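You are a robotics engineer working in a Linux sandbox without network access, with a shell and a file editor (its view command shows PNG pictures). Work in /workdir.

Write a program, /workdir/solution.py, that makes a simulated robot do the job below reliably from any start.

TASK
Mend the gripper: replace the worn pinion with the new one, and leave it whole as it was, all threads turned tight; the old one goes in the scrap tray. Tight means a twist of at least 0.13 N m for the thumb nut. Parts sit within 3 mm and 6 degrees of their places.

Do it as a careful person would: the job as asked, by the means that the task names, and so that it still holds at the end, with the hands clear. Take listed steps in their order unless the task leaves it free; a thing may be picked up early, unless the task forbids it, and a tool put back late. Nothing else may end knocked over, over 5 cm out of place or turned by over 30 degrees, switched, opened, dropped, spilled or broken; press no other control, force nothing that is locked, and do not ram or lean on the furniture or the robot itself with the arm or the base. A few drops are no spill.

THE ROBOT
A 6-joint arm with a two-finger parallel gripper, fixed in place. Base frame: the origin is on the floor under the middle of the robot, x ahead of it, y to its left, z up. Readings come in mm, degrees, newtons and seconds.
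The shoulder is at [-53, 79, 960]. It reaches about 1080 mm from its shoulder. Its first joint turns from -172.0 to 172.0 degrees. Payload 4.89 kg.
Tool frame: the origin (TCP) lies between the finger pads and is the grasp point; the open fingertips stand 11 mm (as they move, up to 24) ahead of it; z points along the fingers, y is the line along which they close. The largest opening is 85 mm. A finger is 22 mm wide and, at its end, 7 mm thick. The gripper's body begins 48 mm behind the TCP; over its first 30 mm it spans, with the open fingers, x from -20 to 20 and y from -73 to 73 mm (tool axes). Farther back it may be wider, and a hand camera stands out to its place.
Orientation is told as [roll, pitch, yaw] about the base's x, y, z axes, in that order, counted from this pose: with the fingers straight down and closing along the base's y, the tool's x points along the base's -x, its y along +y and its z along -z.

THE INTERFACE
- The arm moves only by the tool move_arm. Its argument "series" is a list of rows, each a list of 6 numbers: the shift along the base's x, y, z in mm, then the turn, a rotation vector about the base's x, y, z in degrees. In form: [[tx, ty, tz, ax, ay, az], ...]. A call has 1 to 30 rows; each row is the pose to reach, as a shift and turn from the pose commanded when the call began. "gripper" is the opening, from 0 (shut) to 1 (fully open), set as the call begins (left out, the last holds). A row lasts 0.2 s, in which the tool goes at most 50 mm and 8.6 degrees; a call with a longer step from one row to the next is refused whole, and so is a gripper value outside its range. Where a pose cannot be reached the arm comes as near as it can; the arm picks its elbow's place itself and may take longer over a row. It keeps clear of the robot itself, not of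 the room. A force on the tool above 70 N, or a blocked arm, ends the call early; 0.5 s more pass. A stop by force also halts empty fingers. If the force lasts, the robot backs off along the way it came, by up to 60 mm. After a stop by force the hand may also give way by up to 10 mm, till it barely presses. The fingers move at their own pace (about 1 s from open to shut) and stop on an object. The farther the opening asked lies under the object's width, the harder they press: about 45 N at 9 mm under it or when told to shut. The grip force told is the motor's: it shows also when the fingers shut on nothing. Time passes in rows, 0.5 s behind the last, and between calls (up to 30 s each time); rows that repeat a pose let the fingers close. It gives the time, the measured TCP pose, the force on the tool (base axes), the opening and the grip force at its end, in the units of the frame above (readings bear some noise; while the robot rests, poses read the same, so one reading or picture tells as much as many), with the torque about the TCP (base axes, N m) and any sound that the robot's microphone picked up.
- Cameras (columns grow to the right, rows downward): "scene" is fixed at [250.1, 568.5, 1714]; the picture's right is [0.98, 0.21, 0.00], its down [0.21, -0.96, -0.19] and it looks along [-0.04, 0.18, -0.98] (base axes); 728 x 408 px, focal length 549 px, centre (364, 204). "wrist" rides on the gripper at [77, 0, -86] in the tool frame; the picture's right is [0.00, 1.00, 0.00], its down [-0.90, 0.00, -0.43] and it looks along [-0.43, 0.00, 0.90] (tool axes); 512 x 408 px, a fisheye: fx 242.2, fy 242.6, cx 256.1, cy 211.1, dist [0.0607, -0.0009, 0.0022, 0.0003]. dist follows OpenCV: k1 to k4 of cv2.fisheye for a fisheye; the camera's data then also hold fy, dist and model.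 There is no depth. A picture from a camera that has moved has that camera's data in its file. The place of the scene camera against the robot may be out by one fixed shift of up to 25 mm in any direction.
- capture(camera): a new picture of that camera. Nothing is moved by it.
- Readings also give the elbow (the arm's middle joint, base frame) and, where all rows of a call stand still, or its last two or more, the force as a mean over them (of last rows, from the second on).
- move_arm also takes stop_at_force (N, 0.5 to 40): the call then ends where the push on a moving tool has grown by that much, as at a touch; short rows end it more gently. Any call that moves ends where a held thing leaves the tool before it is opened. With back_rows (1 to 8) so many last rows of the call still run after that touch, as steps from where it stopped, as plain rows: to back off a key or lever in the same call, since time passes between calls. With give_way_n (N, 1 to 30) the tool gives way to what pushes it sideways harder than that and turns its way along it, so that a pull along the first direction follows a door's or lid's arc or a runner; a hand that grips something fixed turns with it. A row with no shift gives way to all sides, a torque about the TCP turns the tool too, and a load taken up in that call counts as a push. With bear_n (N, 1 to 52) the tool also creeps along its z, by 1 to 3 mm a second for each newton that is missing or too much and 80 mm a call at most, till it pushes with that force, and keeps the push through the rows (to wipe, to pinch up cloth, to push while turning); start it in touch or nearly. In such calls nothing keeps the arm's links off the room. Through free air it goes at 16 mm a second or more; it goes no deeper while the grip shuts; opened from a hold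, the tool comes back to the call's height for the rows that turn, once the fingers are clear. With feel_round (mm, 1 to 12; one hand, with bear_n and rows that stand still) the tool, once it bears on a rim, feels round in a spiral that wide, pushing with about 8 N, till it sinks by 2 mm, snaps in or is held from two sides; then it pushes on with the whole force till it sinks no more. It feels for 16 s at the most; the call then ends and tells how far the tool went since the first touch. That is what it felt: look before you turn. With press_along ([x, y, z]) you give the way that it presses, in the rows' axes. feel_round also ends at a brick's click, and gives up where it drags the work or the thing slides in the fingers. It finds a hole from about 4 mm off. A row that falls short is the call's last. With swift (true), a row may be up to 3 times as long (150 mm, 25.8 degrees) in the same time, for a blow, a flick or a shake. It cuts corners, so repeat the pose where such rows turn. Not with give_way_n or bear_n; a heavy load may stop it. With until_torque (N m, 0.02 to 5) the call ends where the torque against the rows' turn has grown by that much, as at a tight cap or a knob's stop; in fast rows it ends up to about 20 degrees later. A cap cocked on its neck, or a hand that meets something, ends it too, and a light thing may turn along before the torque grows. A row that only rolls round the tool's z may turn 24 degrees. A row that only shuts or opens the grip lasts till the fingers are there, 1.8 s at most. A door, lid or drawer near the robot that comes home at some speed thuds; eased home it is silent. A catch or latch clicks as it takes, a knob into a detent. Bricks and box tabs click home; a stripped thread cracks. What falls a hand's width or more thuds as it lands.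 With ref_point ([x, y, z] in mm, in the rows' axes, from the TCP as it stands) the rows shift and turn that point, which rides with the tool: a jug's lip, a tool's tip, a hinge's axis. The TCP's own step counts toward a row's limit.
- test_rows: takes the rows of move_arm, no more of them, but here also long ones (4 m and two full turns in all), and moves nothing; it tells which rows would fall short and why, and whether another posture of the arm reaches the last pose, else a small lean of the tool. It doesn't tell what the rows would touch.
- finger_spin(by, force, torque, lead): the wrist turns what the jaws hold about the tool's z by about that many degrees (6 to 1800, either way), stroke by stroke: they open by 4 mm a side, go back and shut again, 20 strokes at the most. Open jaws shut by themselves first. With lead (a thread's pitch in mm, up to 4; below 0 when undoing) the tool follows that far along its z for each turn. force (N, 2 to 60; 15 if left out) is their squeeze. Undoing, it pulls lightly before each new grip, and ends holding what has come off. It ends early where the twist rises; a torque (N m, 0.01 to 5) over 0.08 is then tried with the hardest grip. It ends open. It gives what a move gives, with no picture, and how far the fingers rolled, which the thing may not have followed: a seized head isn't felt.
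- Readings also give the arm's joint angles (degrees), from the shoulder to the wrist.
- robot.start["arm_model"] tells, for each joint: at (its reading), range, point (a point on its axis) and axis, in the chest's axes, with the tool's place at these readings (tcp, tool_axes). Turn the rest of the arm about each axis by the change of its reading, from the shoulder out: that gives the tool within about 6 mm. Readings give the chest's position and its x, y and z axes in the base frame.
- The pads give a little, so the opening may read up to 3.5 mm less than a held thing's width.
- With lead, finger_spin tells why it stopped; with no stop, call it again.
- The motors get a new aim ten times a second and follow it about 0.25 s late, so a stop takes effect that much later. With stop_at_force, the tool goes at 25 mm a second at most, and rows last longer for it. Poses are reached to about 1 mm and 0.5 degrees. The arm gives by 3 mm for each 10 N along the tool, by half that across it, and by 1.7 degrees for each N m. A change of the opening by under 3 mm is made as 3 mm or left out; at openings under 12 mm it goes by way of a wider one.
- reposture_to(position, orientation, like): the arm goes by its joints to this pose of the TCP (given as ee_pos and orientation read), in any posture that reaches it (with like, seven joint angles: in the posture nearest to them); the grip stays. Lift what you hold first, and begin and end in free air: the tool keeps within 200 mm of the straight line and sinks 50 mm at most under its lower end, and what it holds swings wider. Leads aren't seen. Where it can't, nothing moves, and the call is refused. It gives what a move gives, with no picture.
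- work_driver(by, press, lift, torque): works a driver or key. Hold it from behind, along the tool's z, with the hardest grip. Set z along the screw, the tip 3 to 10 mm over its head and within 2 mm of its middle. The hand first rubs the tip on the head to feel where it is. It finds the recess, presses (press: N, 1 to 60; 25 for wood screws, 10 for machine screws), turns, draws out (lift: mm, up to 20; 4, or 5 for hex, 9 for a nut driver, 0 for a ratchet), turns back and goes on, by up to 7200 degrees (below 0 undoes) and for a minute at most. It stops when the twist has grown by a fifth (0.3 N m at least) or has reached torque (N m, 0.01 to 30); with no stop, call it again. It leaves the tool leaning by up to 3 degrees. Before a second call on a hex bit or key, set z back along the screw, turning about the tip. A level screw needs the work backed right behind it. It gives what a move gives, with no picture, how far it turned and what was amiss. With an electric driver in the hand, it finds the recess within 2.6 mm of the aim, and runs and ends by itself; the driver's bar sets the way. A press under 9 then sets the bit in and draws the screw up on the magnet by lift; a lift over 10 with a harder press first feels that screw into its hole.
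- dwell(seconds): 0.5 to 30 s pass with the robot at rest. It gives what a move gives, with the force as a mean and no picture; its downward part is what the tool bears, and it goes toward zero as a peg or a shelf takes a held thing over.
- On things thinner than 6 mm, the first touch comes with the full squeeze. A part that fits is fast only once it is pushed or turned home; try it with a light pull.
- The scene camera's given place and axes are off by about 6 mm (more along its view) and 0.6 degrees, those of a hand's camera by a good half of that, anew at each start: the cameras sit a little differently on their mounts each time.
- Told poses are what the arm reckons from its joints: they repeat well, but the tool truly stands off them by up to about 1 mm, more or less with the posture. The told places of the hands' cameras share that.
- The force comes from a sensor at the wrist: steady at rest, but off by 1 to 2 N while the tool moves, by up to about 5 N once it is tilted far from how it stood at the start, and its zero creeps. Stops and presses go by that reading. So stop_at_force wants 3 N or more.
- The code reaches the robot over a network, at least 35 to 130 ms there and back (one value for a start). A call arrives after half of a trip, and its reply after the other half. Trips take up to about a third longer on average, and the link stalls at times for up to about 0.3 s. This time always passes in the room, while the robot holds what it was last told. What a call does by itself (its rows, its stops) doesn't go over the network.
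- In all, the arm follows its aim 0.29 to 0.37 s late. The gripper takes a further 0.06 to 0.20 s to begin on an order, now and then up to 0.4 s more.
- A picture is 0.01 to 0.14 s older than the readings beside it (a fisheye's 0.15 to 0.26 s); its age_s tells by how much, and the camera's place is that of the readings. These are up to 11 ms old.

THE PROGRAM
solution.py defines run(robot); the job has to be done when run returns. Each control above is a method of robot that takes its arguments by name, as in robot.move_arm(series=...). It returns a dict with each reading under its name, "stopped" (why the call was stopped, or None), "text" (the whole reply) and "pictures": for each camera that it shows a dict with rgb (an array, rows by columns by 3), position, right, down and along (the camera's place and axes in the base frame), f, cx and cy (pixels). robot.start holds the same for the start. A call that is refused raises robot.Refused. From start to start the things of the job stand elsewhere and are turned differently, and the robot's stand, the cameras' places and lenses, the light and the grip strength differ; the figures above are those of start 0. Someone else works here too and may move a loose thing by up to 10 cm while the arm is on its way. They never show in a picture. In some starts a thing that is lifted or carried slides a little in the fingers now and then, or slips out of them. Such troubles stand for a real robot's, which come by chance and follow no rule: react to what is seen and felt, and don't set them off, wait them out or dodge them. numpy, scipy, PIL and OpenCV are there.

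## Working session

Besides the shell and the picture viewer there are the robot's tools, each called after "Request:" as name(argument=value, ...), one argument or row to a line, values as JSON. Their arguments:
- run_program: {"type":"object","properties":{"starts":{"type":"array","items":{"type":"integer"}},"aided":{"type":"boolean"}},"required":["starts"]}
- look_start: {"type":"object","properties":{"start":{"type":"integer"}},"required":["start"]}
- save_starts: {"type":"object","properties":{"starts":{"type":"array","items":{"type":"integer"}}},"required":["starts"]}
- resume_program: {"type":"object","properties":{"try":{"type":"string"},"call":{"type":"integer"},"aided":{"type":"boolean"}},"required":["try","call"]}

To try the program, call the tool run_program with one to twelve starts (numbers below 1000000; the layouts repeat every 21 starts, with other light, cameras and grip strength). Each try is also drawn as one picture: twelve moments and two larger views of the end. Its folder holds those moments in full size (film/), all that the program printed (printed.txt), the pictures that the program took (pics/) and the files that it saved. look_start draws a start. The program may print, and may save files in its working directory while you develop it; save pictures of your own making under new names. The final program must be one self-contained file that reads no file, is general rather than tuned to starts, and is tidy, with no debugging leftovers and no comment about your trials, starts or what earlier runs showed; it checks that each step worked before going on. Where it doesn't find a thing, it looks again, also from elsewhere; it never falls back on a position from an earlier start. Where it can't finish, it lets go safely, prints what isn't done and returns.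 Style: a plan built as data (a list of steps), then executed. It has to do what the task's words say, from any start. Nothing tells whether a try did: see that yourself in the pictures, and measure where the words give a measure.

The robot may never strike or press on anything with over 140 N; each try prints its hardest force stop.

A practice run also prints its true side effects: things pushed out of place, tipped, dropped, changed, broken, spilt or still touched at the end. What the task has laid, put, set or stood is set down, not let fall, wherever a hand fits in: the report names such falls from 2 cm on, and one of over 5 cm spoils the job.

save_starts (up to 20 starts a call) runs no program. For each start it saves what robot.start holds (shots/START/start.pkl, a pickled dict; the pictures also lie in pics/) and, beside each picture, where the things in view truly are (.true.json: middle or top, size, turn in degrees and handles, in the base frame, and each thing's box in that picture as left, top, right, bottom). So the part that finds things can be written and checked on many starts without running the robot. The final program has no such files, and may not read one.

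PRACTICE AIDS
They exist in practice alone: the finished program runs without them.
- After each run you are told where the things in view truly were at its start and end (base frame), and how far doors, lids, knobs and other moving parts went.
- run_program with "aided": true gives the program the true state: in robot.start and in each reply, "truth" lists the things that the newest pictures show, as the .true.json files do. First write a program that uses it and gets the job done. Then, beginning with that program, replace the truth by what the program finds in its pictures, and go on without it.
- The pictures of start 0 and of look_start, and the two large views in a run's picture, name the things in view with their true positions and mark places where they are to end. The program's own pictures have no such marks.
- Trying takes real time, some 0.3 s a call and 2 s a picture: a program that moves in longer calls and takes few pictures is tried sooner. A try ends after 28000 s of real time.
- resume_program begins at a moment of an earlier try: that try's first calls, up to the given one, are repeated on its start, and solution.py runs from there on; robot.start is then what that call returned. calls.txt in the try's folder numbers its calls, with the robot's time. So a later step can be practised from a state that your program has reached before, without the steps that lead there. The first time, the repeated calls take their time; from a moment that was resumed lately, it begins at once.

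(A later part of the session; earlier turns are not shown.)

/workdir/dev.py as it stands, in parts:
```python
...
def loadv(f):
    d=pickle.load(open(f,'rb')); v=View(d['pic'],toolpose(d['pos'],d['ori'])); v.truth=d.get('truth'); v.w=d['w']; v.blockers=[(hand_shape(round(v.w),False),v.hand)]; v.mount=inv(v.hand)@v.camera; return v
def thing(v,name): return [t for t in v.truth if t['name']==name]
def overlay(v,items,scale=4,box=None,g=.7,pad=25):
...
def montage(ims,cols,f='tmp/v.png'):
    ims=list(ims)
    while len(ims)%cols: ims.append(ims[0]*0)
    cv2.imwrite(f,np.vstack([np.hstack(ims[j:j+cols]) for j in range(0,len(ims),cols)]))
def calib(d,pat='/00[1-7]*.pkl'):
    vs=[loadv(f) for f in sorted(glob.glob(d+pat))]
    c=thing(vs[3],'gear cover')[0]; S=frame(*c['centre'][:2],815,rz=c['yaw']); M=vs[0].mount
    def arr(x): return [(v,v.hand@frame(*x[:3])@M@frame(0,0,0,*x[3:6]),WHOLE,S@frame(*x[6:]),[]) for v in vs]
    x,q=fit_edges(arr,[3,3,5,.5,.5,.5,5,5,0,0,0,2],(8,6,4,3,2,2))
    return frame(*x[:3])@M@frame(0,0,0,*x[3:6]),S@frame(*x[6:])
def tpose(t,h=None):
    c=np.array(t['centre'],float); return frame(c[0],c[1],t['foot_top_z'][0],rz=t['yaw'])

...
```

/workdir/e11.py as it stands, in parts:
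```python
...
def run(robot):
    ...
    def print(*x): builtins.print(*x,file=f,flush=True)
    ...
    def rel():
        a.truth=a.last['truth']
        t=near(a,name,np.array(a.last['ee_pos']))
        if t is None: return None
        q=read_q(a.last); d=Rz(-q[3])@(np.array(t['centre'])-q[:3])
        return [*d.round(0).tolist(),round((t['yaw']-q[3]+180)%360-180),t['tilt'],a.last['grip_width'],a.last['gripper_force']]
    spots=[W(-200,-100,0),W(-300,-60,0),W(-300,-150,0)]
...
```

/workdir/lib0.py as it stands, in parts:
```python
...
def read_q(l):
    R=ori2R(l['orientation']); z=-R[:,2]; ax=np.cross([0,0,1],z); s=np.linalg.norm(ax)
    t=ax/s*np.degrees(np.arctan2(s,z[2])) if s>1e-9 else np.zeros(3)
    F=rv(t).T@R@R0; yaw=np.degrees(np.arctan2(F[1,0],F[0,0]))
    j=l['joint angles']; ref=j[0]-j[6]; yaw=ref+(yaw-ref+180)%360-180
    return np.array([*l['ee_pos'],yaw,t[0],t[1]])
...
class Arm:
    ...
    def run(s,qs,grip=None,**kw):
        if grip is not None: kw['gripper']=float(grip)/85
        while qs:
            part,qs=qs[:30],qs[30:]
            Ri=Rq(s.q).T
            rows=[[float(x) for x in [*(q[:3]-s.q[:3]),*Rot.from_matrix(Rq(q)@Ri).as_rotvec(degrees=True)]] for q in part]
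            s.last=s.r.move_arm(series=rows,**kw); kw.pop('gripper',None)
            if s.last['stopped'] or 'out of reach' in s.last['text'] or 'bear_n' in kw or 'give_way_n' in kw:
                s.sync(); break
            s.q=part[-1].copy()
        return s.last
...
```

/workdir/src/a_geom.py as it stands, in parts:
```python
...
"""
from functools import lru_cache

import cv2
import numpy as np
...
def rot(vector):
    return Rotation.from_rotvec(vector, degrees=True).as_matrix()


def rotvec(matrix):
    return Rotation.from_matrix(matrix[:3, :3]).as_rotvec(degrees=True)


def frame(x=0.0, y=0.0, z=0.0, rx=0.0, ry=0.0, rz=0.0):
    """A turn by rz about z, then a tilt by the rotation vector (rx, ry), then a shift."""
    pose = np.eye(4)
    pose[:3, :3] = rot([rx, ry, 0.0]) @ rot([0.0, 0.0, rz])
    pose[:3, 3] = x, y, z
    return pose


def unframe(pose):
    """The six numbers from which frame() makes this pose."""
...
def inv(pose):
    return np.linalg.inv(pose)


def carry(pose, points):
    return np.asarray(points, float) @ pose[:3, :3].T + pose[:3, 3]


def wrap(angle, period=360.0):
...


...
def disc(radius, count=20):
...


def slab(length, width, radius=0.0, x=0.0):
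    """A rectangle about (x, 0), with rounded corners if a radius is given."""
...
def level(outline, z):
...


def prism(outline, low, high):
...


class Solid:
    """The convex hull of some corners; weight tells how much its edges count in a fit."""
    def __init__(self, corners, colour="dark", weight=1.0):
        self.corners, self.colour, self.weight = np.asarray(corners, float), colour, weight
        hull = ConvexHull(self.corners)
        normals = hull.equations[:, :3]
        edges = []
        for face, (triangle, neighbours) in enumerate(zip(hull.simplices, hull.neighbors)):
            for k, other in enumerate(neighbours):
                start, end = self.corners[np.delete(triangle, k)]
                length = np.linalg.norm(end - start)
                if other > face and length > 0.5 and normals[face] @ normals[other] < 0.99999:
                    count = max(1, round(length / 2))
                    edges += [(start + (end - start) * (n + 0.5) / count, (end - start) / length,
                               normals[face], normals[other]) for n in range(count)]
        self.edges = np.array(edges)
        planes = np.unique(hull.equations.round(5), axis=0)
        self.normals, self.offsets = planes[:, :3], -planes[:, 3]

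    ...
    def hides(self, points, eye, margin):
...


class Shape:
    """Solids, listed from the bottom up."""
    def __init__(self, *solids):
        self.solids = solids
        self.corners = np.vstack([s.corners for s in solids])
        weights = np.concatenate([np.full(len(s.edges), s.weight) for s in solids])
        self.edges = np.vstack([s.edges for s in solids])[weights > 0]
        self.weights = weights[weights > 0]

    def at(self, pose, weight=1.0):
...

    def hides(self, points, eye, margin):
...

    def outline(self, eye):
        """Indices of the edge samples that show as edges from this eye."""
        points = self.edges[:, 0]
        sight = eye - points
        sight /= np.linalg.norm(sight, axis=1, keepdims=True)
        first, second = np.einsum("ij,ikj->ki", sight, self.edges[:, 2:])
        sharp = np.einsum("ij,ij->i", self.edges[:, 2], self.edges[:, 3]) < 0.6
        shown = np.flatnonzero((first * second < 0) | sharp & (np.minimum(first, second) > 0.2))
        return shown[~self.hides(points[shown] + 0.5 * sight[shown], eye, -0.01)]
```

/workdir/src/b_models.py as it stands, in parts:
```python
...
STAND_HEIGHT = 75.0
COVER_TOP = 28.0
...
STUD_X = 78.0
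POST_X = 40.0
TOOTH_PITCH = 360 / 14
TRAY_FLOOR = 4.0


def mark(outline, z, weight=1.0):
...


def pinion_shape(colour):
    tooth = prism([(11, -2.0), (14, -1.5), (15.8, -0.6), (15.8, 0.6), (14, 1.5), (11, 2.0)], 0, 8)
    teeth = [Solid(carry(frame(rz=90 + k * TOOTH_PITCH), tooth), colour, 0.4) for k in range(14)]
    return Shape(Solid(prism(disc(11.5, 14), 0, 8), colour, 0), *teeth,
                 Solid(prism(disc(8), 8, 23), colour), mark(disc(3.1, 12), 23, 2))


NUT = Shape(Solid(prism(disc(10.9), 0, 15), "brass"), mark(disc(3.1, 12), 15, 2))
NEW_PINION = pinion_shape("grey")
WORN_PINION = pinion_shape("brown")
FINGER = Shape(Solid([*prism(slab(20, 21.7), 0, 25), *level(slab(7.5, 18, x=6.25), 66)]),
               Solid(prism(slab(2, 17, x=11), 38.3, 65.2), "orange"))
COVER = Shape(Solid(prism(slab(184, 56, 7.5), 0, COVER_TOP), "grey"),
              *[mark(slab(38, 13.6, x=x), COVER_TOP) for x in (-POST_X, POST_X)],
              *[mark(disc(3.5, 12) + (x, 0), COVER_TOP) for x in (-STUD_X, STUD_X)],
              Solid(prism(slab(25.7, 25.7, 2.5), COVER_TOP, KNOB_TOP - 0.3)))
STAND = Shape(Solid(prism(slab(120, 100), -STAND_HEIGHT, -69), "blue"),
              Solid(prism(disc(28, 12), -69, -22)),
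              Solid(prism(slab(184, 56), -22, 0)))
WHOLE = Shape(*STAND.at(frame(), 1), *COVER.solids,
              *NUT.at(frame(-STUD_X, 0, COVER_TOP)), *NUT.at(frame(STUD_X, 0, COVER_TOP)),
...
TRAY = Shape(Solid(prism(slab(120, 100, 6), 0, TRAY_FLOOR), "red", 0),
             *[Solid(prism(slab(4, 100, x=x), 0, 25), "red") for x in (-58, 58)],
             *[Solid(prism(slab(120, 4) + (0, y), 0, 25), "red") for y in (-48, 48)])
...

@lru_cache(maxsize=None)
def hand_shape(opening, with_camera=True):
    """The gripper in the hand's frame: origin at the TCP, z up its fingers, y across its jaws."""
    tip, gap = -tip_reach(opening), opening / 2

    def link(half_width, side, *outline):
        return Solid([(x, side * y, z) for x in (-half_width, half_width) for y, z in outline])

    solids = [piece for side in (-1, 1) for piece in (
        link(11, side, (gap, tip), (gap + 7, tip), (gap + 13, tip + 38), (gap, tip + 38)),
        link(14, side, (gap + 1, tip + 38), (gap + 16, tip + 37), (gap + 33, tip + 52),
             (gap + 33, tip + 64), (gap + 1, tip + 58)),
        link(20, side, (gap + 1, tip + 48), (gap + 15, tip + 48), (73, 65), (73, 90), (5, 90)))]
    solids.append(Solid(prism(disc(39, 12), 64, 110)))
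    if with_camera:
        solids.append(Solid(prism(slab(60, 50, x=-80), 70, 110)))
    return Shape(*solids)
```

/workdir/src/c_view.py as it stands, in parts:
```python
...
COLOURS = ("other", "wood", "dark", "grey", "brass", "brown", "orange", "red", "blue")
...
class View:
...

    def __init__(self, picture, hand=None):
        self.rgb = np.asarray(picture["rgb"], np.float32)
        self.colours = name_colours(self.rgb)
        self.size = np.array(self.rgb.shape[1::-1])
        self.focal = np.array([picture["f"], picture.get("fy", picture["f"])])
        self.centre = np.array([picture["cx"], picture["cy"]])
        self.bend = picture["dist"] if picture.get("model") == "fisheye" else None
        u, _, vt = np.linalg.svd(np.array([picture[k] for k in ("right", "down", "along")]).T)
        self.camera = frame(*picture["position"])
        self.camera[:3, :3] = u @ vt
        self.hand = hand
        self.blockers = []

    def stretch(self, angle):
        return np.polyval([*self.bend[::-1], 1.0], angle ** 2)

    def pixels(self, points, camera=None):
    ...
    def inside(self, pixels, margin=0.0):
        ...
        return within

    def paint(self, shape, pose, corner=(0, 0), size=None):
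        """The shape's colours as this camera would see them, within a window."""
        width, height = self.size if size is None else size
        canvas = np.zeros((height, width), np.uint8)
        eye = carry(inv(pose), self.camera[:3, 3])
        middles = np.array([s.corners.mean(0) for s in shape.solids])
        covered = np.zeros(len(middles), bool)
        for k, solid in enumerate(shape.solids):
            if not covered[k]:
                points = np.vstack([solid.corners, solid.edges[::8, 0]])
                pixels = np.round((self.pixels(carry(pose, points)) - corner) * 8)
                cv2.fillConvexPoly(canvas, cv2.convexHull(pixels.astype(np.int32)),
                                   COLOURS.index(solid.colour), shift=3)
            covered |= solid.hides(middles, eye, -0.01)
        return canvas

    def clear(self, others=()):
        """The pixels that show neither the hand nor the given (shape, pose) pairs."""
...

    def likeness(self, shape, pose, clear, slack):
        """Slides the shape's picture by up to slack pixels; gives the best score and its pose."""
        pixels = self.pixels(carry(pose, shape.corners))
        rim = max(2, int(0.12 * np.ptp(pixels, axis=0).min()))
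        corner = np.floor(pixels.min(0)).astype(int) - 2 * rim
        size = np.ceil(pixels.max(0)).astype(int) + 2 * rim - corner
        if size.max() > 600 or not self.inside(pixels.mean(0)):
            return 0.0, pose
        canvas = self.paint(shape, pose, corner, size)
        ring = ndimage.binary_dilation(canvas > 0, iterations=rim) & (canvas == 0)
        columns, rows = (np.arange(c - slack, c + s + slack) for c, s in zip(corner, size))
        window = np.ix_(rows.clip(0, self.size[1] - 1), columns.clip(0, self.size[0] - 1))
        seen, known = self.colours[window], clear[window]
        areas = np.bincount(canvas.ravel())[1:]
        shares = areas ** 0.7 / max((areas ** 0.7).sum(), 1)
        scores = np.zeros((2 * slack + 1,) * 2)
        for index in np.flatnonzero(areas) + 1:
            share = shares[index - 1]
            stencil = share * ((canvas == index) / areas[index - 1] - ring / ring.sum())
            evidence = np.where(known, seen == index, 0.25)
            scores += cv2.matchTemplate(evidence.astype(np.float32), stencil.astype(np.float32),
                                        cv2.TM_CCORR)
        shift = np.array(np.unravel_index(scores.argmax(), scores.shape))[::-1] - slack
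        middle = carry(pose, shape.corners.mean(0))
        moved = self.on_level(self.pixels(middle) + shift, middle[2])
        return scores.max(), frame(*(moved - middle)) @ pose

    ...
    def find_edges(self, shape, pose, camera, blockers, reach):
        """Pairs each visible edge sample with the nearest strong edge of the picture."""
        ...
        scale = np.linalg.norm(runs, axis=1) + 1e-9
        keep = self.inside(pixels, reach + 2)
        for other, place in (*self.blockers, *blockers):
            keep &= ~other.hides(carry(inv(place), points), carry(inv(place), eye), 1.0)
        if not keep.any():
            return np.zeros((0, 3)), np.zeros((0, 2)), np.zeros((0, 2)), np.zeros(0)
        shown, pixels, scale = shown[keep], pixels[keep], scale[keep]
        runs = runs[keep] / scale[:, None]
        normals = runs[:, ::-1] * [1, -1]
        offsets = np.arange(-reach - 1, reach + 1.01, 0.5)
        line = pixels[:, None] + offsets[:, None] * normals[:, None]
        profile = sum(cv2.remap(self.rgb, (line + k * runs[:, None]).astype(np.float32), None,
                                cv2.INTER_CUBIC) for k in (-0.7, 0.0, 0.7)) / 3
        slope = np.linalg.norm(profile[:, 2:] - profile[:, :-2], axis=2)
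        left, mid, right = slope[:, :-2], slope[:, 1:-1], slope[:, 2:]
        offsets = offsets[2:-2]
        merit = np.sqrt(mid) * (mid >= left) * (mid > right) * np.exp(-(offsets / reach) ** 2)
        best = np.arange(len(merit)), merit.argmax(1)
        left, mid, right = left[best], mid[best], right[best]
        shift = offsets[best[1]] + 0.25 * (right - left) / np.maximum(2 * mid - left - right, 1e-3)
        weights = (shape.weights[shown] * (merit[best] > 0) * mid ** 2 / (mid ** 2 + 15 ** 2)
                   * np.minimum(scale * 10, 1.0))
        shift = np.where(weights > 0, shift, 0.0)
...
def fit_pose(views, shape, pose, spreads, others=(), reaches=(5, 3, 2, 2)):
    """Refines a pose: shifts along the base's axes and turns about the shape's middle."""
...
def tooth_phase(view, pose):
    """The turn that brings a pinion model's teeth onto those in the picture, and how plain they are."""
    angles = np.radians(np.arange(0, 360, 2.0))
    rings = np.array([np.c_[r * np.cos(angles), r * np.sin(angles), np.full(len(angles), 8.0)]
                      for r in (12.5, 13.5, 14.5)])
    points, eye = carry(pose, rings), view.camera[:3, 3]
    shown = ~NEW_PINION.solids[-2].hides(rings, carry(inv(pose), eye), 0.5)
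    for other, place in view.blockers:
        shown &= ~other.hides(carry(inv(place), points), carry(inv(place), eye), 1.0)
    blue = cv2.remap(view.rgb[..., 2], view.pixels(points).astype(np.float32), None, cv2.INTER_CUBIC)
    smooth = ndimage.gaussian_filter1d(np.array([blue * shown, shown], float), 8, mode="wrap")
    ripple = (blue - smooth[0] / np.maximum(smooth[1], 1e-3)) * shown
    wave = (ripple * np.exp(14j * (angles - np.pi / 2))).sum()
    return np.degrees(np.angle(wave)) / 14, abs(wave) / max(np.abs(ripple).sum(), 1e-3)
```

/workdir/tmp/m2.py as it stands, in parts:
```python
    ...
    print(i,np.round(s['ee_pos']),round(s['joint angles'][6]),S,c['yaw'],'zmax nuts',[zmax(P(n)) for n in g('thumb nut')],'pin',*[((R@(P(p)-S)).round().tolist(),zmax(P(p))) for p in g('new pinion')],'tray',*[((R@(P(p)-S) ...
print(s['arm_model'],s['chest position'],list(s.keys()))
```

View /workdir/tmp/v.png

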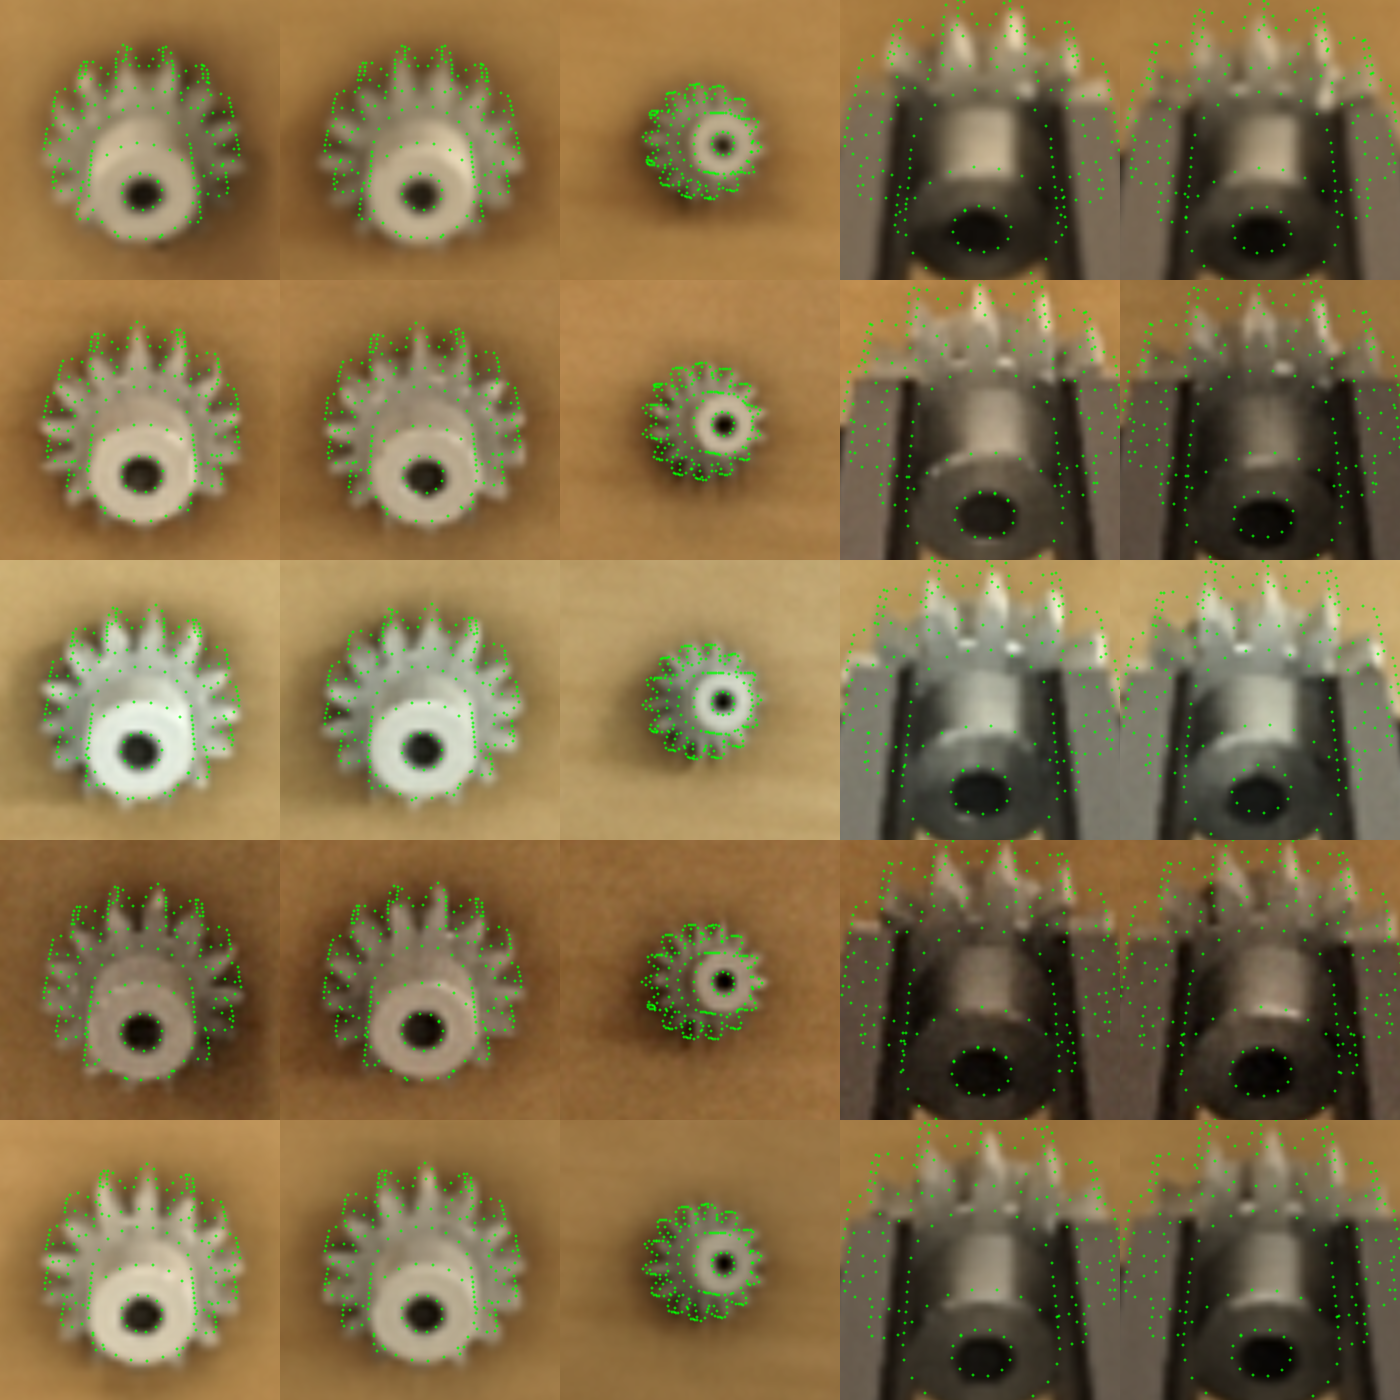

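```bash
cd /workdir && python3 - <<'E'
s=open('src/a_geom.py').read()
s=s.replace("""                               normals[face], normals[other]) for n in range(count)]""","""                               normals[face], normals[other], self.middle) for n in range(count)]""")
s=s.replace("        hull = ConvexHull(self.corners)\n","        self.middle = self.corners.mean(0)\n        hull = ConvexHull(self.corners)\n")
s=s.replace("""        weights = np.concatenate([np.full(len(s.edges), s.weight) for s in solids])
        self.edges = np.vstack([s.edges for s in solids])[weights > 0]
        self.weights = weights[weights > 0]
""","""        self.middle = (self.corners.min(0) + self.corners.max(0)) / 2
        owners = [s for s in solids if s.weight for _ in s.edges]
        self.edges = np.vstack([s.edges for s in solids if s.weight])
        self.weights = np.array([s.weight for s in owners])
        self.dark = np.array([s.colour == "dark" for s in owners])
""")
s=s.replace('''        """Indices of the edge samples that show as edges from this eye."""''','''        """The edge samples that show from this eye, and which of them bound something dark."""''')
s=s.replace("self.edges[:, 2:])","self.edges[:, 2:4])")
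s=s.replace("""        shown = np.flatnonzero((first * second < 0) | sharp & (np.minimum(first, second) > 0.2))
        return shown[~self.hides(points[shown] + 0.5 * sight[shown], eye, -0.01)]""","""        rim = first * second < 0
        shown = np.flatnonzero(rim | sharp & (np.minimum(first, second) > 0.2) & ~self.dark)
        shown = shown[~self.hides(points[shown] + 0.5 * sight[shown], eye, -0.01)]
        return shown, self.dark[shown]""")
s=s.replace('''"""The edge samples that show from this eye, and which of them bound something dark."""''','''"""Indices of the edge samples that show as edges from this eye."""''').replace("""        shown = shown[~self.hides(points[shown] + 0.5 * sight[shown], eye, -0.01)]
        return shown, self.dark[shown]""","""        return shown[~self.hides(points[shown] + 0.5 * sight[shown], eye, -0.01)]""")
open('src/a_geom.py','w').write(s)
s=open('src/c_view.py').read()
s=s.replace("""        normals = runs[:, ::-1] * [1, -1]
""","""        normals = runs[:, ::-1] * [1, -1]
        outward = pixels - self.pixels(carry(pose, shape.edges[shown, 4]), camera)
        normals[np.einsum("ij,ij->i", normals, outward) < 0] *= -1
""")
s=s.replace("""        slope = np.linalg.norm(profile[:, 2:] - profile[:, :-2], axis=2)
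""","""        change = profile[:, 2:] - profile[:, :-2]
        slope = np.linalg.norm(change, axis=2) * ~(shape.dark[shown, None] & (change.sum(2) < 0))
""")
s=s.replace("shape.corners.mean(0)","shape.middle").replace("s.corners.mean(0) for s in shape.solids","s.middle for s in shape.solids")
open('src/c_view.py','w').write(s)
E
cat > tmp/t9.py <<'E'
exec(open('dev.py').read())
D=dict(rr=11.5,w0=1.9,rm=14,w1=1.3,rt=15.8,w2=.5,h=8,hub=7.8,bore=3.0,H=23,z0=0,cb=0)
def build(d,tw=.4):
    o=np.array([(d['rr']-.5,-d['w0']),(d['rm'],-d['w1']),(d['rt'],-d['w2']),(d['rt'],d['w2']),(d['rm'],d['w1']),(d['rr']-.5,d['w0'])])
    tooth=np.vstack([level(o,d['h']),level(o,d['z0'])])
    teeth=[Solid(carry(frame(rz=90+k*TOOTH_PITCH),tooth),'grey',tw) for k in range(14)]
    return Shape(Solid(prism(disc(d['rr'],14),0,d['h']),'grey',0),*teeth,Solid(prism(disc(d['hub']),d['h'],d['H']),'grey'),mark(disc(d['bore'],12),d['H'],2))
obs=[]; P0=build(D,0)
for d in sorted(glob.glob('runs/014_*')):
    M,S=calib(d); St=frame(*thing(loadv(d+'/004cal.pkl'),'gear cover')[0]['centre'][:2],815); off=(S[:3,3]-St[:3,3])
    for f in sorted(glob.glob(d+'/*pre.pkl'))[:2]:
        v=loadv(f); v.camera=v.hand@M; v.blockers=[]
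        t=thing(v,'new pinion')[0]; P=frame(*off)@tpose(t)
        P2,q=fit_pose([v],P0,P,[2,2,0,0,0,0],reaches=(3,2,2)); ph,s=tooth_phase(v,P2); obs.append((v,P2))
        print((P2-P)[:2,3],round(ph,1),round(s,2),round(q,2),end=' | ')
def cost(W):
    t=0;n=0
    for v,P in obs:
        p,f,nm,w=v.find_edges(W,P,v.camera,[],2); e=np.einsum('ij,ij->i',v.pixels(carry(P,p))-f,nm)
        t+=(w/(1+(e/.5)**2)).sum(); n+=W.weights[W.outline(carry(inv(P),v.camera[:3,3]))].sum()
    return t/n
best=cost(build(D))
for rnd in range(2):
    for k in 'hub bore w0 w1 w2 rt h z0 H'.split():
        for st in (.5,.15):
            for sg in(1,-1):
                ok=False
                for _ in range(6):
                    if D[k]+sg*st<0: break
                    c=cost(build({**D,k:D[k]+sg*st}))
                    if c>best+1e-4: best=c; D[k]=round(D[k]+sg*st,2); ok=True
                    else: break
                if ok: break
    print('\n',best,D)
W=build(D); montage([overlay(v,[(W,P)],7,(50,50),g=1) for v,P in obs[::3]],4)
E
python3 tmp/t9.py
```

```text
[0.76 0.41] -1.0 0.51 0.67 | [0.25 1.01] 0.8 0.51 0.69 | [0.18 0.24] 1.3 0.45 0.87 | [0.18 0.26] 0.9 0.42 0.84 | [-0.01  0.31] 0.4 0.44 0.83 | [-0.43  0.59] -0.5 0.37 0.8 | [0.19 0.12] -0.4 0.45 0.83 | [-0.48  0.34] -0.3 0.44 0.81 | [0.41 0.07] -0.1 0.47 0.89 | [-0.13 -0.21] 0.0 0.48 0.85 | [0.46 0.39] 0.3 0.42 0.67 | [ 0.36 -0.23] -0.3 0.5 0.76 | [ 0.12 -0.08] 0.4 0.45 0.76 | [-0.42 -0.07] -0.7 0.5 0.91 | [0.52 0.1 ] 0.3 0.46 0.85 | [-0.19  0.51] 1.0 0.54 0.78 | [-0.06  0.51] 0.4 0.46 0.89 | [-0.45  0.29] 0.6 0.5 0.85 | [-0.38  0.51] 0.1 0.45 0.78 | [-0.33  0.05] -0.5 0.44 0.85 | [ 0.08 -0.1 ] -1.1 0.4 0.81 | [ 0.14 -0.17] 1.0 0.44 0.85 | [ 0.3  -0.27] 0.5 0.39 0.84 | [0.05 0.56] -0.3 0.44 0.84 | 
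 0.4841882004096965 {'rr': 11.5, 'w0': 4.4, 'rm': 14, 'w1': 1.3, 'rt': 15.8, 'w2': 0.15, 'h': 10.65, 'hub': 7.95, 'bore': 3.0, 'H': 22.85, 'z0': 3.3, 'cb': 0}

 0.516857637933207 {'rr': 11.5, 'w0': 3.9, 'rm': 14, 'w1': 1.3, 'rt': 15.95, 'w2': 0.15, 'h': 11.3, 'hub': 8.1, 'bore': 3.0, 'H': 22.85, 'z0': 6.45, 'cb': 0}
```

View /workdir/tmp/v.png

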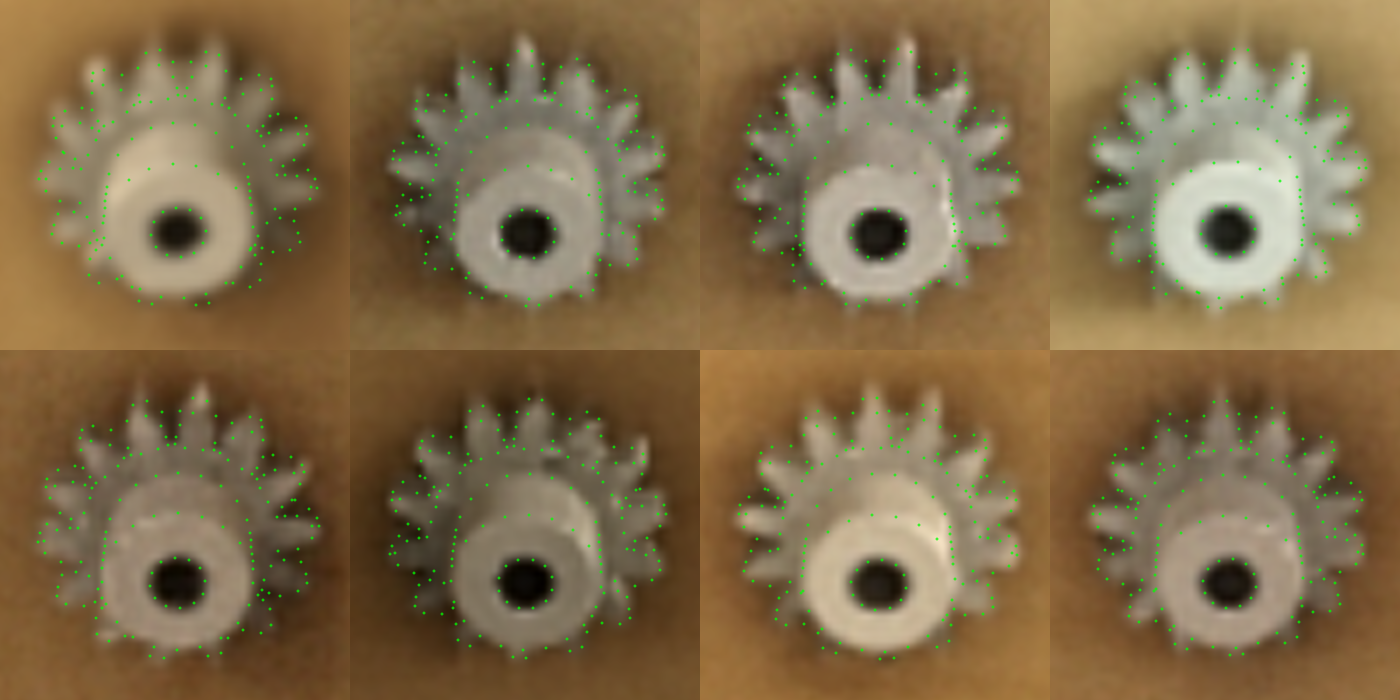

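```bash
cd /workdir && python3 - <<'E'
s=open('src/b_models.py').read()
a=s.index("def pinion_shape"); b=s.index("NUT = ")
s=s[:a]+'''def pinion_shape(colour):
    return Shape(Solid(prism(disc(14.5), 0, TOOTH_HEIGHT), colour, 0),
                 Solid(prism(disc(8), TOOTH_HEIGHT, 23), colour), mark(disc(3, 12), 23, 3))


'''+s[b:]
s=s.replace("TOOTH_PITCH = 360 / 14\n","TOOTH_PITCH = 360 / 14\nTOOTH_HEIGHT = 10.0\n")
s=s.replace('''WHOLE = Shape(*STAND.at(frame(), 1), *COVER.solids,''','''GEARBOX = Shape(*STAND.solids, Solid(prism(slab(130, 50), 0, 11), "grey"),
                *[Solid(prism(slab(20, 30, x=x), 11, 24), "grey") for x in (-POST_X, POST_X)],
                *[Solid(prism(slab(12, 12, x=x), 24, 40), "grey") for x in (-POST_X, POST_X)],
                *[Solid(prism(slab(6, 6, x=x), 0, 37), "grey") for x in (-STUD_X, STUD_X)])
WHOLE = Shape(*STAND.at(frame(), 0), *COVER.solids,''')
s+='''

@lru_cache(maxsize=None)
def cloud(shape):
    """Points all over a shape, for telling how near it comes to other things."""
    points = []
    for solid in shape.solids:
        axes = [np.arange(low + 1, high, 7.0)
                for low, high in zip(solid.corners.min(0), solid.corners.max(0))]
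        grid = np.stack(np.meshgrid(*axes), -1).reshape(-1, 3)
        depth = (solid.offsets - grid @ solid.normals.T).min(1, initial=np.inf)
        points += [solid.corners, solid.edges[::3, 0], grid[(depth > 0) & (depth < 7)]]
    return np.vstack(points)


class Kind(NamedTuple):
    shape: Shape
    cues: tuple      # (colour, width) of the blobs that give it away
    width: float     # between the jaws
    grasp: float     # height of the TCP over its underside
    turns: tuple     # the hand's possible turns against it, the best first
    period: float    # the turn after which it looks the same; 0 if round
    entry: float     # height over its seat at which it is free of its mount


PINION_TURNS = tuple(k * TOOTH_PITCH for k in range(14))
KINDS = {
    "finger": Kind(FINGER, (("dark", 24),), 22, 29, (180, 0), 360, 12),
    "nut": Kind(NUT, (("brass", 22),), 21, 26, tuple(range(0, 360, 15)), 0, 9),
    "cover": Kind(COVER, (("grey", 56), ("dark", 26)), 26, 53, (0, 180), 180, 40),
    "worn pinion": Kind(WORN_PINION, (("brown", 28),), 15.5, 36, PINION_TURNS, 0, 24),
    "new pinion": Kind(NEW_PINION, (("grey", 30),), 15.5, 36, PINION_TURNS, 0, 24),
    "tray": Kind(TRAY, (("red", 100),), 0, 0, (), 180, 0),
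}
SEATS = {
    "left finger": frame(-POST_X, 0, COVER_TOP),
    "right finger": frame(POST_X, 0, COVER_TOP, rz=180),
    "left nut": frame(-STUD_X, 0, COVER_TOP),
    "right nut": frame(STUD_X, 0, COVER_TOP),
    "cover": frame(),
    "worn pinion": frame(),
    "new pinion": frame(),
    "tray": frame(),
}
'''
open('src/b_models.py','w').write(s)
s=open('src/a_geom.py').read()
s=s.replace("from functools import lru_cache\n","from functools import lru_cache\nfrom typing import NamedTuple\n")
open('src/a_geom.py','w').write(s)
s=open('src/c_view.py').read()
s=s.replace("np.full(len(angles), 8.0)]","np.full(len(angles), TOOTH_HEIGHT - 1)]")
s=s.replace('''    def __init__(self, picture, hand=None):''','''    def __init__(self, picture, hand=None, opening=0.0):''').replace("self.blockers = []","self.blockers = [] if hand is None else [(hand_shape(round(opening), False), hand)]")
s=s.replace('''    def stretch(self''','''    def from_hand(self):
        """The same picture, with the hand's frame in place of the base's."""
        view = copy(self)
        view.camera, view.hand = inv(self.hand) @ self.camera, frame()
        view.blockers = [(self.blockers[0][0], frame())]
        return view

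    def stretch(self''')
open('src/c_view.py','w').write(s)
s=open('src/a_geom.py').read()
s=s.replace("from functools import lru_cache\n","from copy import copy\nfrom functools import lru_cache\n")
open('src/a_geom.py','w').write(s)
E
cat > src/d_arm.py <<'E'


# ---------------------------------------------------------------- the arm
# An aim is the six numbers of frame() for the hand; its last, the yaw, may pass a half turn.

class Setback(Exception):
    """Something went wrong that another attempt may put right."""


class Slipped(Setback):
    """The held part has left the jaws."""


def raised(aim, height):
    return np.add(aim, (0, 0, height, 0, 0, 0))


def between(start, end, step=40.0, turn=7.5, roll=20.0):
    """Aims from just after start to end, spaced so that each is one row."""
    change = np.subtract(end, start)
    tilt = np.linalg.norm(change[3:5])
    turning = np.hypot(tilt, change[5]) / turn
    if tilt < 1e-9 and np.abs(change[:2]).max() < 1e-9 and np.abs(start[3:5]).max() < 1:
        turning = abs(change[5]) / roll
    count = int(max(1, np.ceil(np.linalg.norm(change[:3]) / step), np.ceil(turning)))
    return [start + change * (k + 1) / count for k in range(count)]


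class Arm:
    """Motion in absolute aims, on top of the robot's relative rows."""

    STRETCH = 812.0
    ROLL = 168.0

    def __init__(self, robot):
        self.robot, self.reply = robot, robot.start
        chest = np.array(robot.start["chest axes"]).T
        self.shoulder = robot.start["chest position"] + chest @ robot.start["arm_model"]["point"][0]
        self.aim = self.where()
        self.opening = 85.0
        self.held_width = None

    def posture(self, aim):
        """How far the arm is stretched, how its last joint is rolled and how its first is swung."""
        pose = frame(*aim)
        wrist = carry(pose, (0, 0, 242)) - self.shoulder
        swing = np.arctan2(wrist[1], wrist[0]) - np.arcsin(134 / max(np.hypot(*wrist[:2]), 134))
        across = np.array([-np.sin(swing), np.cos(swing), 0.0])
        link = np.cross(across, pose[:3, 2])
        link /= np.linalg.norm(link)
        x, y, _ = rot([*aim[3:5], 0.0]).T @ link
        swing = np.degrees(swing)
        roll = swing + wrap(np.degrees(np.arctan2(y, x)) - swing) - aim[5]
        return np.linalg.norm(wrist - 100 * link - 134 * across), roll, swing

    def aim_for(self, pose):
        """The aim for a pose of the hand, with the yaw that keeps the last joint in its range."""
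        aim = unframe(pose)
        roll = self.posture(aim)[1]
        aim[5] += roll - wrap(roll)
        return aim

    def reaches(self, aim):
        stretch, roll, _ = self.posture(aim)
        return stretch <= self.STRETCH and abs(roll) <= self.ROLL

    def leaned(self, aim):
        """The aim with the fingers leaned outwards just enough for the arm to get there."""
        aim = np.array(aim, float)
        swing = np.radians(self.posture(aim)[2])
        for _ in range(80):
            if self.posture(aim)[0] <= self.STRETCH:
                break
            aim[3:5] += 0.5 * np.sin(swing), -0.5 * np.cos(swing)
        return aim

    def pose(self):
        pose = frame(*self.reply["ee_pos"])
        pose[:3, :3] = Rotation.from_euler("xyz", self.reply["orientation"], degrees=True).as_matrix()
        return pose

    def where(self):
        return self.aim_for(self.pose())

    def heard(self, sound):
        return sound in str(self.reply.get("heard", ""))

    def follow(self, aims, opening=None, **options):
        """Runs through the aims, one a row. Tells whether it got to the last."""
        if opening is not None:
            self.opening, options["gripper"] = opening, opening / 85
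            self.held_width = None
        for first in range(0, len(aims), 30):
            start, batch = frame(*self.aim), aims[first:first + 30]
            rows = [[*(aim[:3] - self.aim[:3]), *rotvec(frame(*aim) @ inv(start))] for aim in batch]
            self.reply = self.robot.move_arm(series=np.array(rows).tolist(), **options)
            options.pop("gripper", None)
            done = not self.reply["stopped"] and "out of reach" not in self.reply["text"]
            self.aim = np.array(batch[-1]) if done else self.where()
            if self.held_width and ("left the tool" in str(self.reply["stopped"])
                                    or self.reply["grip_width"] < self.held_width - 5):
                self.held_width = None
                raise Slipped("it slipped out of the jaws")
            if not done:
                return False
        return True

    def go(self, *stops, opening=None, step=40.0, rest=0):
        """Moves through free air."""
        aims = [self.aim]
        for stop in stops:
            aims += between(aims[-1], stop, step)
        if not self.follow(aims[1:] + aims[-1:] * rest, opening):
            raise Setback("the arm was stopped on its way")

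    def settle(self, aim, opening=None):
        """Goes to an aim in free air and takes out what the arm misses it by."""
        self.go(aim, opening=opening)
        for _ in range(3):
            miss = np.abs(self.where() - aim)
            if miss[:3].max() < 0.25 and miss[3:].max() < 0.2:
                break
            self.aim = self.where()
            self.go(aim)

    def feel(self, aim, force, gently=6.0):
        """Moves towards an aim, slowly over its last stretch. Tells whether it touched something."""
        way = aim - self.aim
        near = aim - way * min(1.0, gently / max(np.linalg.norm(way[:3]), 1e-6))
        aims = between(self.aim, near, 4.8) + between(near, aim, 1.2)
        return not self.follow(aims, stop_at_force=force)

    def set_jaws(self, opening):
        self.follow([self.aim], opening)
        return self.reply["grip_width"]

    def grip(self, width):
        """Shuts the jaws on something that should be about this wide."""
        found = self.set_jaws(0)
        if abs(found - width) > 4:
            raise Setback(f"the jaws shut to {found:.0f} mm, not to about {width:.0f} mm")
        self.held_width = found

    def twist(self):
        """The torque on the hand about the vertical, averaged over a few readings."""
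        readings = [self.reply["moment"][2]]
        for _ in range(3):
            self.reply = self.robot.dwell(seconds=0.5)
            readings.append(self.reply["moment"][2])
        return np.mean(readings)
E
cat > src/e_bench.py <<'E'


# ---------------------------------------------------------------- the bench

class Part:
    """One thing and what is known of it. Its state is mounted, held, loose or lost."""

    def __init__(self, name):
        self.name = name
        self.kind = KINDS[name.removeprefix("left ").removeprefix("right ")]
        self.shape = self.kind.shape
        self.opening = self.kind.width + 13
        self.state = "lost"
        self.pose = self.seat = self.grip = None
        self.fell = False


class Bench:
    """Where the gripper's stand and the parts are, and a map of the rest of the bench."""

    CELL = 2.0
    CELLS = 600

    def __init__(self):
        self.parts = {name: Part(name) for name in SEATS}
        self.stand = None
        self.bare = np.zeros((self.CELLS, self.CELLS), bool)
        self.clutter = np.zeros(self.bare.shape, np.float32)

    @property
    def top(self):
        return self.stand[2, 3] - STAND_HEIGHT

    def set_stand(self, pose):
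        self.stand = pose
        for name, part in self.parts.items():
            part.seat = pose @ SEATS[name]
            if name not in ("new pinion", "tray"):
                part.state, part.pose = "mounted", part.seat

    def things(self, skip=None):
        """(shape, pose) of the stand and of every part that is known to stand somewhere."""
        return [(GEARBOX, self.stand)] + [
            (part.shape, part.pose) for part in self.parts.values()
            if part is not skip and part.state in ("mounted", "loose")]

    def cells(self, points):
        """The map's columns and rows under these points."""
        flat = carry(inv(self.stand), points)[..., :2] / self.CELL + self.CELLS / 2
        return np.round(flat).astype(np.int32).clip(0, self.CELLS - 1)

    def under(self, chart, points):
        cells = self.cells(points)
        return chart[cells[..., 1], cells[..., 0]]

    def chart(self, views):
        """Maps the bare wood and, with a generous height, whatever else isn't a known thing."""
        steps = (np.arange(self.CELLS) - self.CELLS / 2) * self.CELL
        x, y = np.meshgrid(steps, steps)
        points = carry(self.stand, np.dstack([x, y, np.full(x.shape, -STAND_HEIGHT)]))
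        wood, foreign = np.zeros((2, *x.shape), bool)
        for view in views:
            pixels = view.pixels(points)
            columns, rows = np.moveaxis(np.round(pixels).astype(int).clip(0, view.size - 1), -1, 0)
            seen = view.inside(pixels) & view.clear(self.things())[rows, columns]
            wooden = view.colours[rows, columns] == COLOURS.index("wood")
            wood |= seen & wooden
            foreign |= seen & ~wooden
        patches, _ = ndimage.label(ndimage.binary_opening(wood, iterations=2))
        wood = patches == np.bincount(patches[patches > 0]).argmax()
        for shape, pose in self.things()[1:]:
            wood |= self.footprint(shape.corners, pose, 20) & ~foreign
        board = np.zeros(x.shape, np.uint8)
        cv2.fillConvexPoly(board, cv2.convexHull(np.argwhere(wood)[:, ::-1].astype(np.int32)), 1)
        foreign = ndimage.binary_opening(foreign & ~wood, iterations=3) & ((board > 0) | (y > 0))
        depth = ndimage.distance_transform_edt(foreign) * self.CELL
        self.bare = wood
        self.clutter = (foreign * np.minimum(90 + 2 * depth, 300)).astype(np.float32)

    def footprint(self, corners, pose, margin=0):
        patch = np.zeros(self.bare.shape, np.uint8)
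        outline = cv2.convexHull(self.cells(carry(pose, corners)))
        cv2.fillConvexPoly(patch, outline, 1)
        cv2.polylines(patch, [outline], True, 1, max(1, int(2 * margin / self.CELL)))
        return patch > 0

    def heights(self, skip=None):
        """How high things stand over the bench in each cell."""
        heights = self.clutter.copy()
        for shape, pose in self.things(skip):
            for solid in shape.solids:
                patch = self.footprint(solid.corners, pose)
                heights[patch] = np.maximum(heights[patch], carry(pose, solid.corners)[:, 2].max() - self.top)
        return heights


class Terrain:
    """Tells how near points come to the things that stand higher than a ground level."""

    GROWTHS = (0, 4, 8, 14, 22)

    def __init__(self, bench, skip=None, ground=None):
        self.bench = bench
        heights = bench.heights(skip) + bench.top
        if ground is not None:
            heights[heights < ground + 2] = 0
        self.grown = [cv2.dilate(heights.astype(np.float32), cv2.getStructuringElement(
            cv2.MORPH_ELLIPSE, (int(2 * growth / bench.CELL) + 1,) * 2)) for growth in self.GROWTHS]

    def clearance(self, points):
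        columns, rows = self.bench.cells(points).T
        return min(self.GROWTHS[-1], *(
            max(inner, (points[:, 2] - grown[rows, columns]).min())
            for inner, grown in zip((-100, *self.GROWTHS), self.grown)))

    def headroom(self, points):
        return (points[..., 2] - self.bench.under(self.grown[3], points)).min()
E
cat > tmp/t10.py <<'E'
exec(open('dev.py').read())
ims=[]
for d in ['runs/014_start9','runs/014_start13','runs/013_start8','runs/013_start2','runs/014_start4','runs/014_start10']:
    M,S=calib(d); vs=[loadv(f) for f in sorted(glob.glob(d+'/00[1-7]*.pkl'))]
    for v in vs: v.camera=v.hand@M
    b=Bench(); b.set_stand(S)
    t=thing(vs[0],'scrap tray')[0]; p=b.parts['tray']; p.state='loose'; p.pose=frame(*t.get('top',t.get('centre'))[:2],740,rz=t['yaw'])
    t=[x for v in vs for x in thing(v,'new pinion')][0]; p=b.parts['new pinion']; p.state='loose'; p.pose=tpose(t)
    t0=time.time(); b.chart(vs); t1=time.time(); T=Terrain(b); print(t1-t0,time.time()-t1,len(cloud(hand_shape(34))))
    h=b.heights(); im=np.zeros((600,600,3),np.uint8); im[b.bare]=(0,110,0); im[h>0,2]=np.clip(60+h[h>0]*.65,0,255); im[h>0,0]=np.clip(h[h>0]*2,0,255)*(h[h>0]<180)
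    ims.append(im[::-1][100:500])
montage(ims,3)
E
python3 tmp/t10.py
```

```text
0.6630609035491943 0.027883291244506836 2020
0.7030026912689209 0.025115251541137695 2020
0.669187068939209 0.02377033233642578 2020
0.7343654632568359 0.02269601821899414 2020
0.7235071659088135 0.023495912551879883 2020
0.7715935707092285 0.04606294631958008 2020
```

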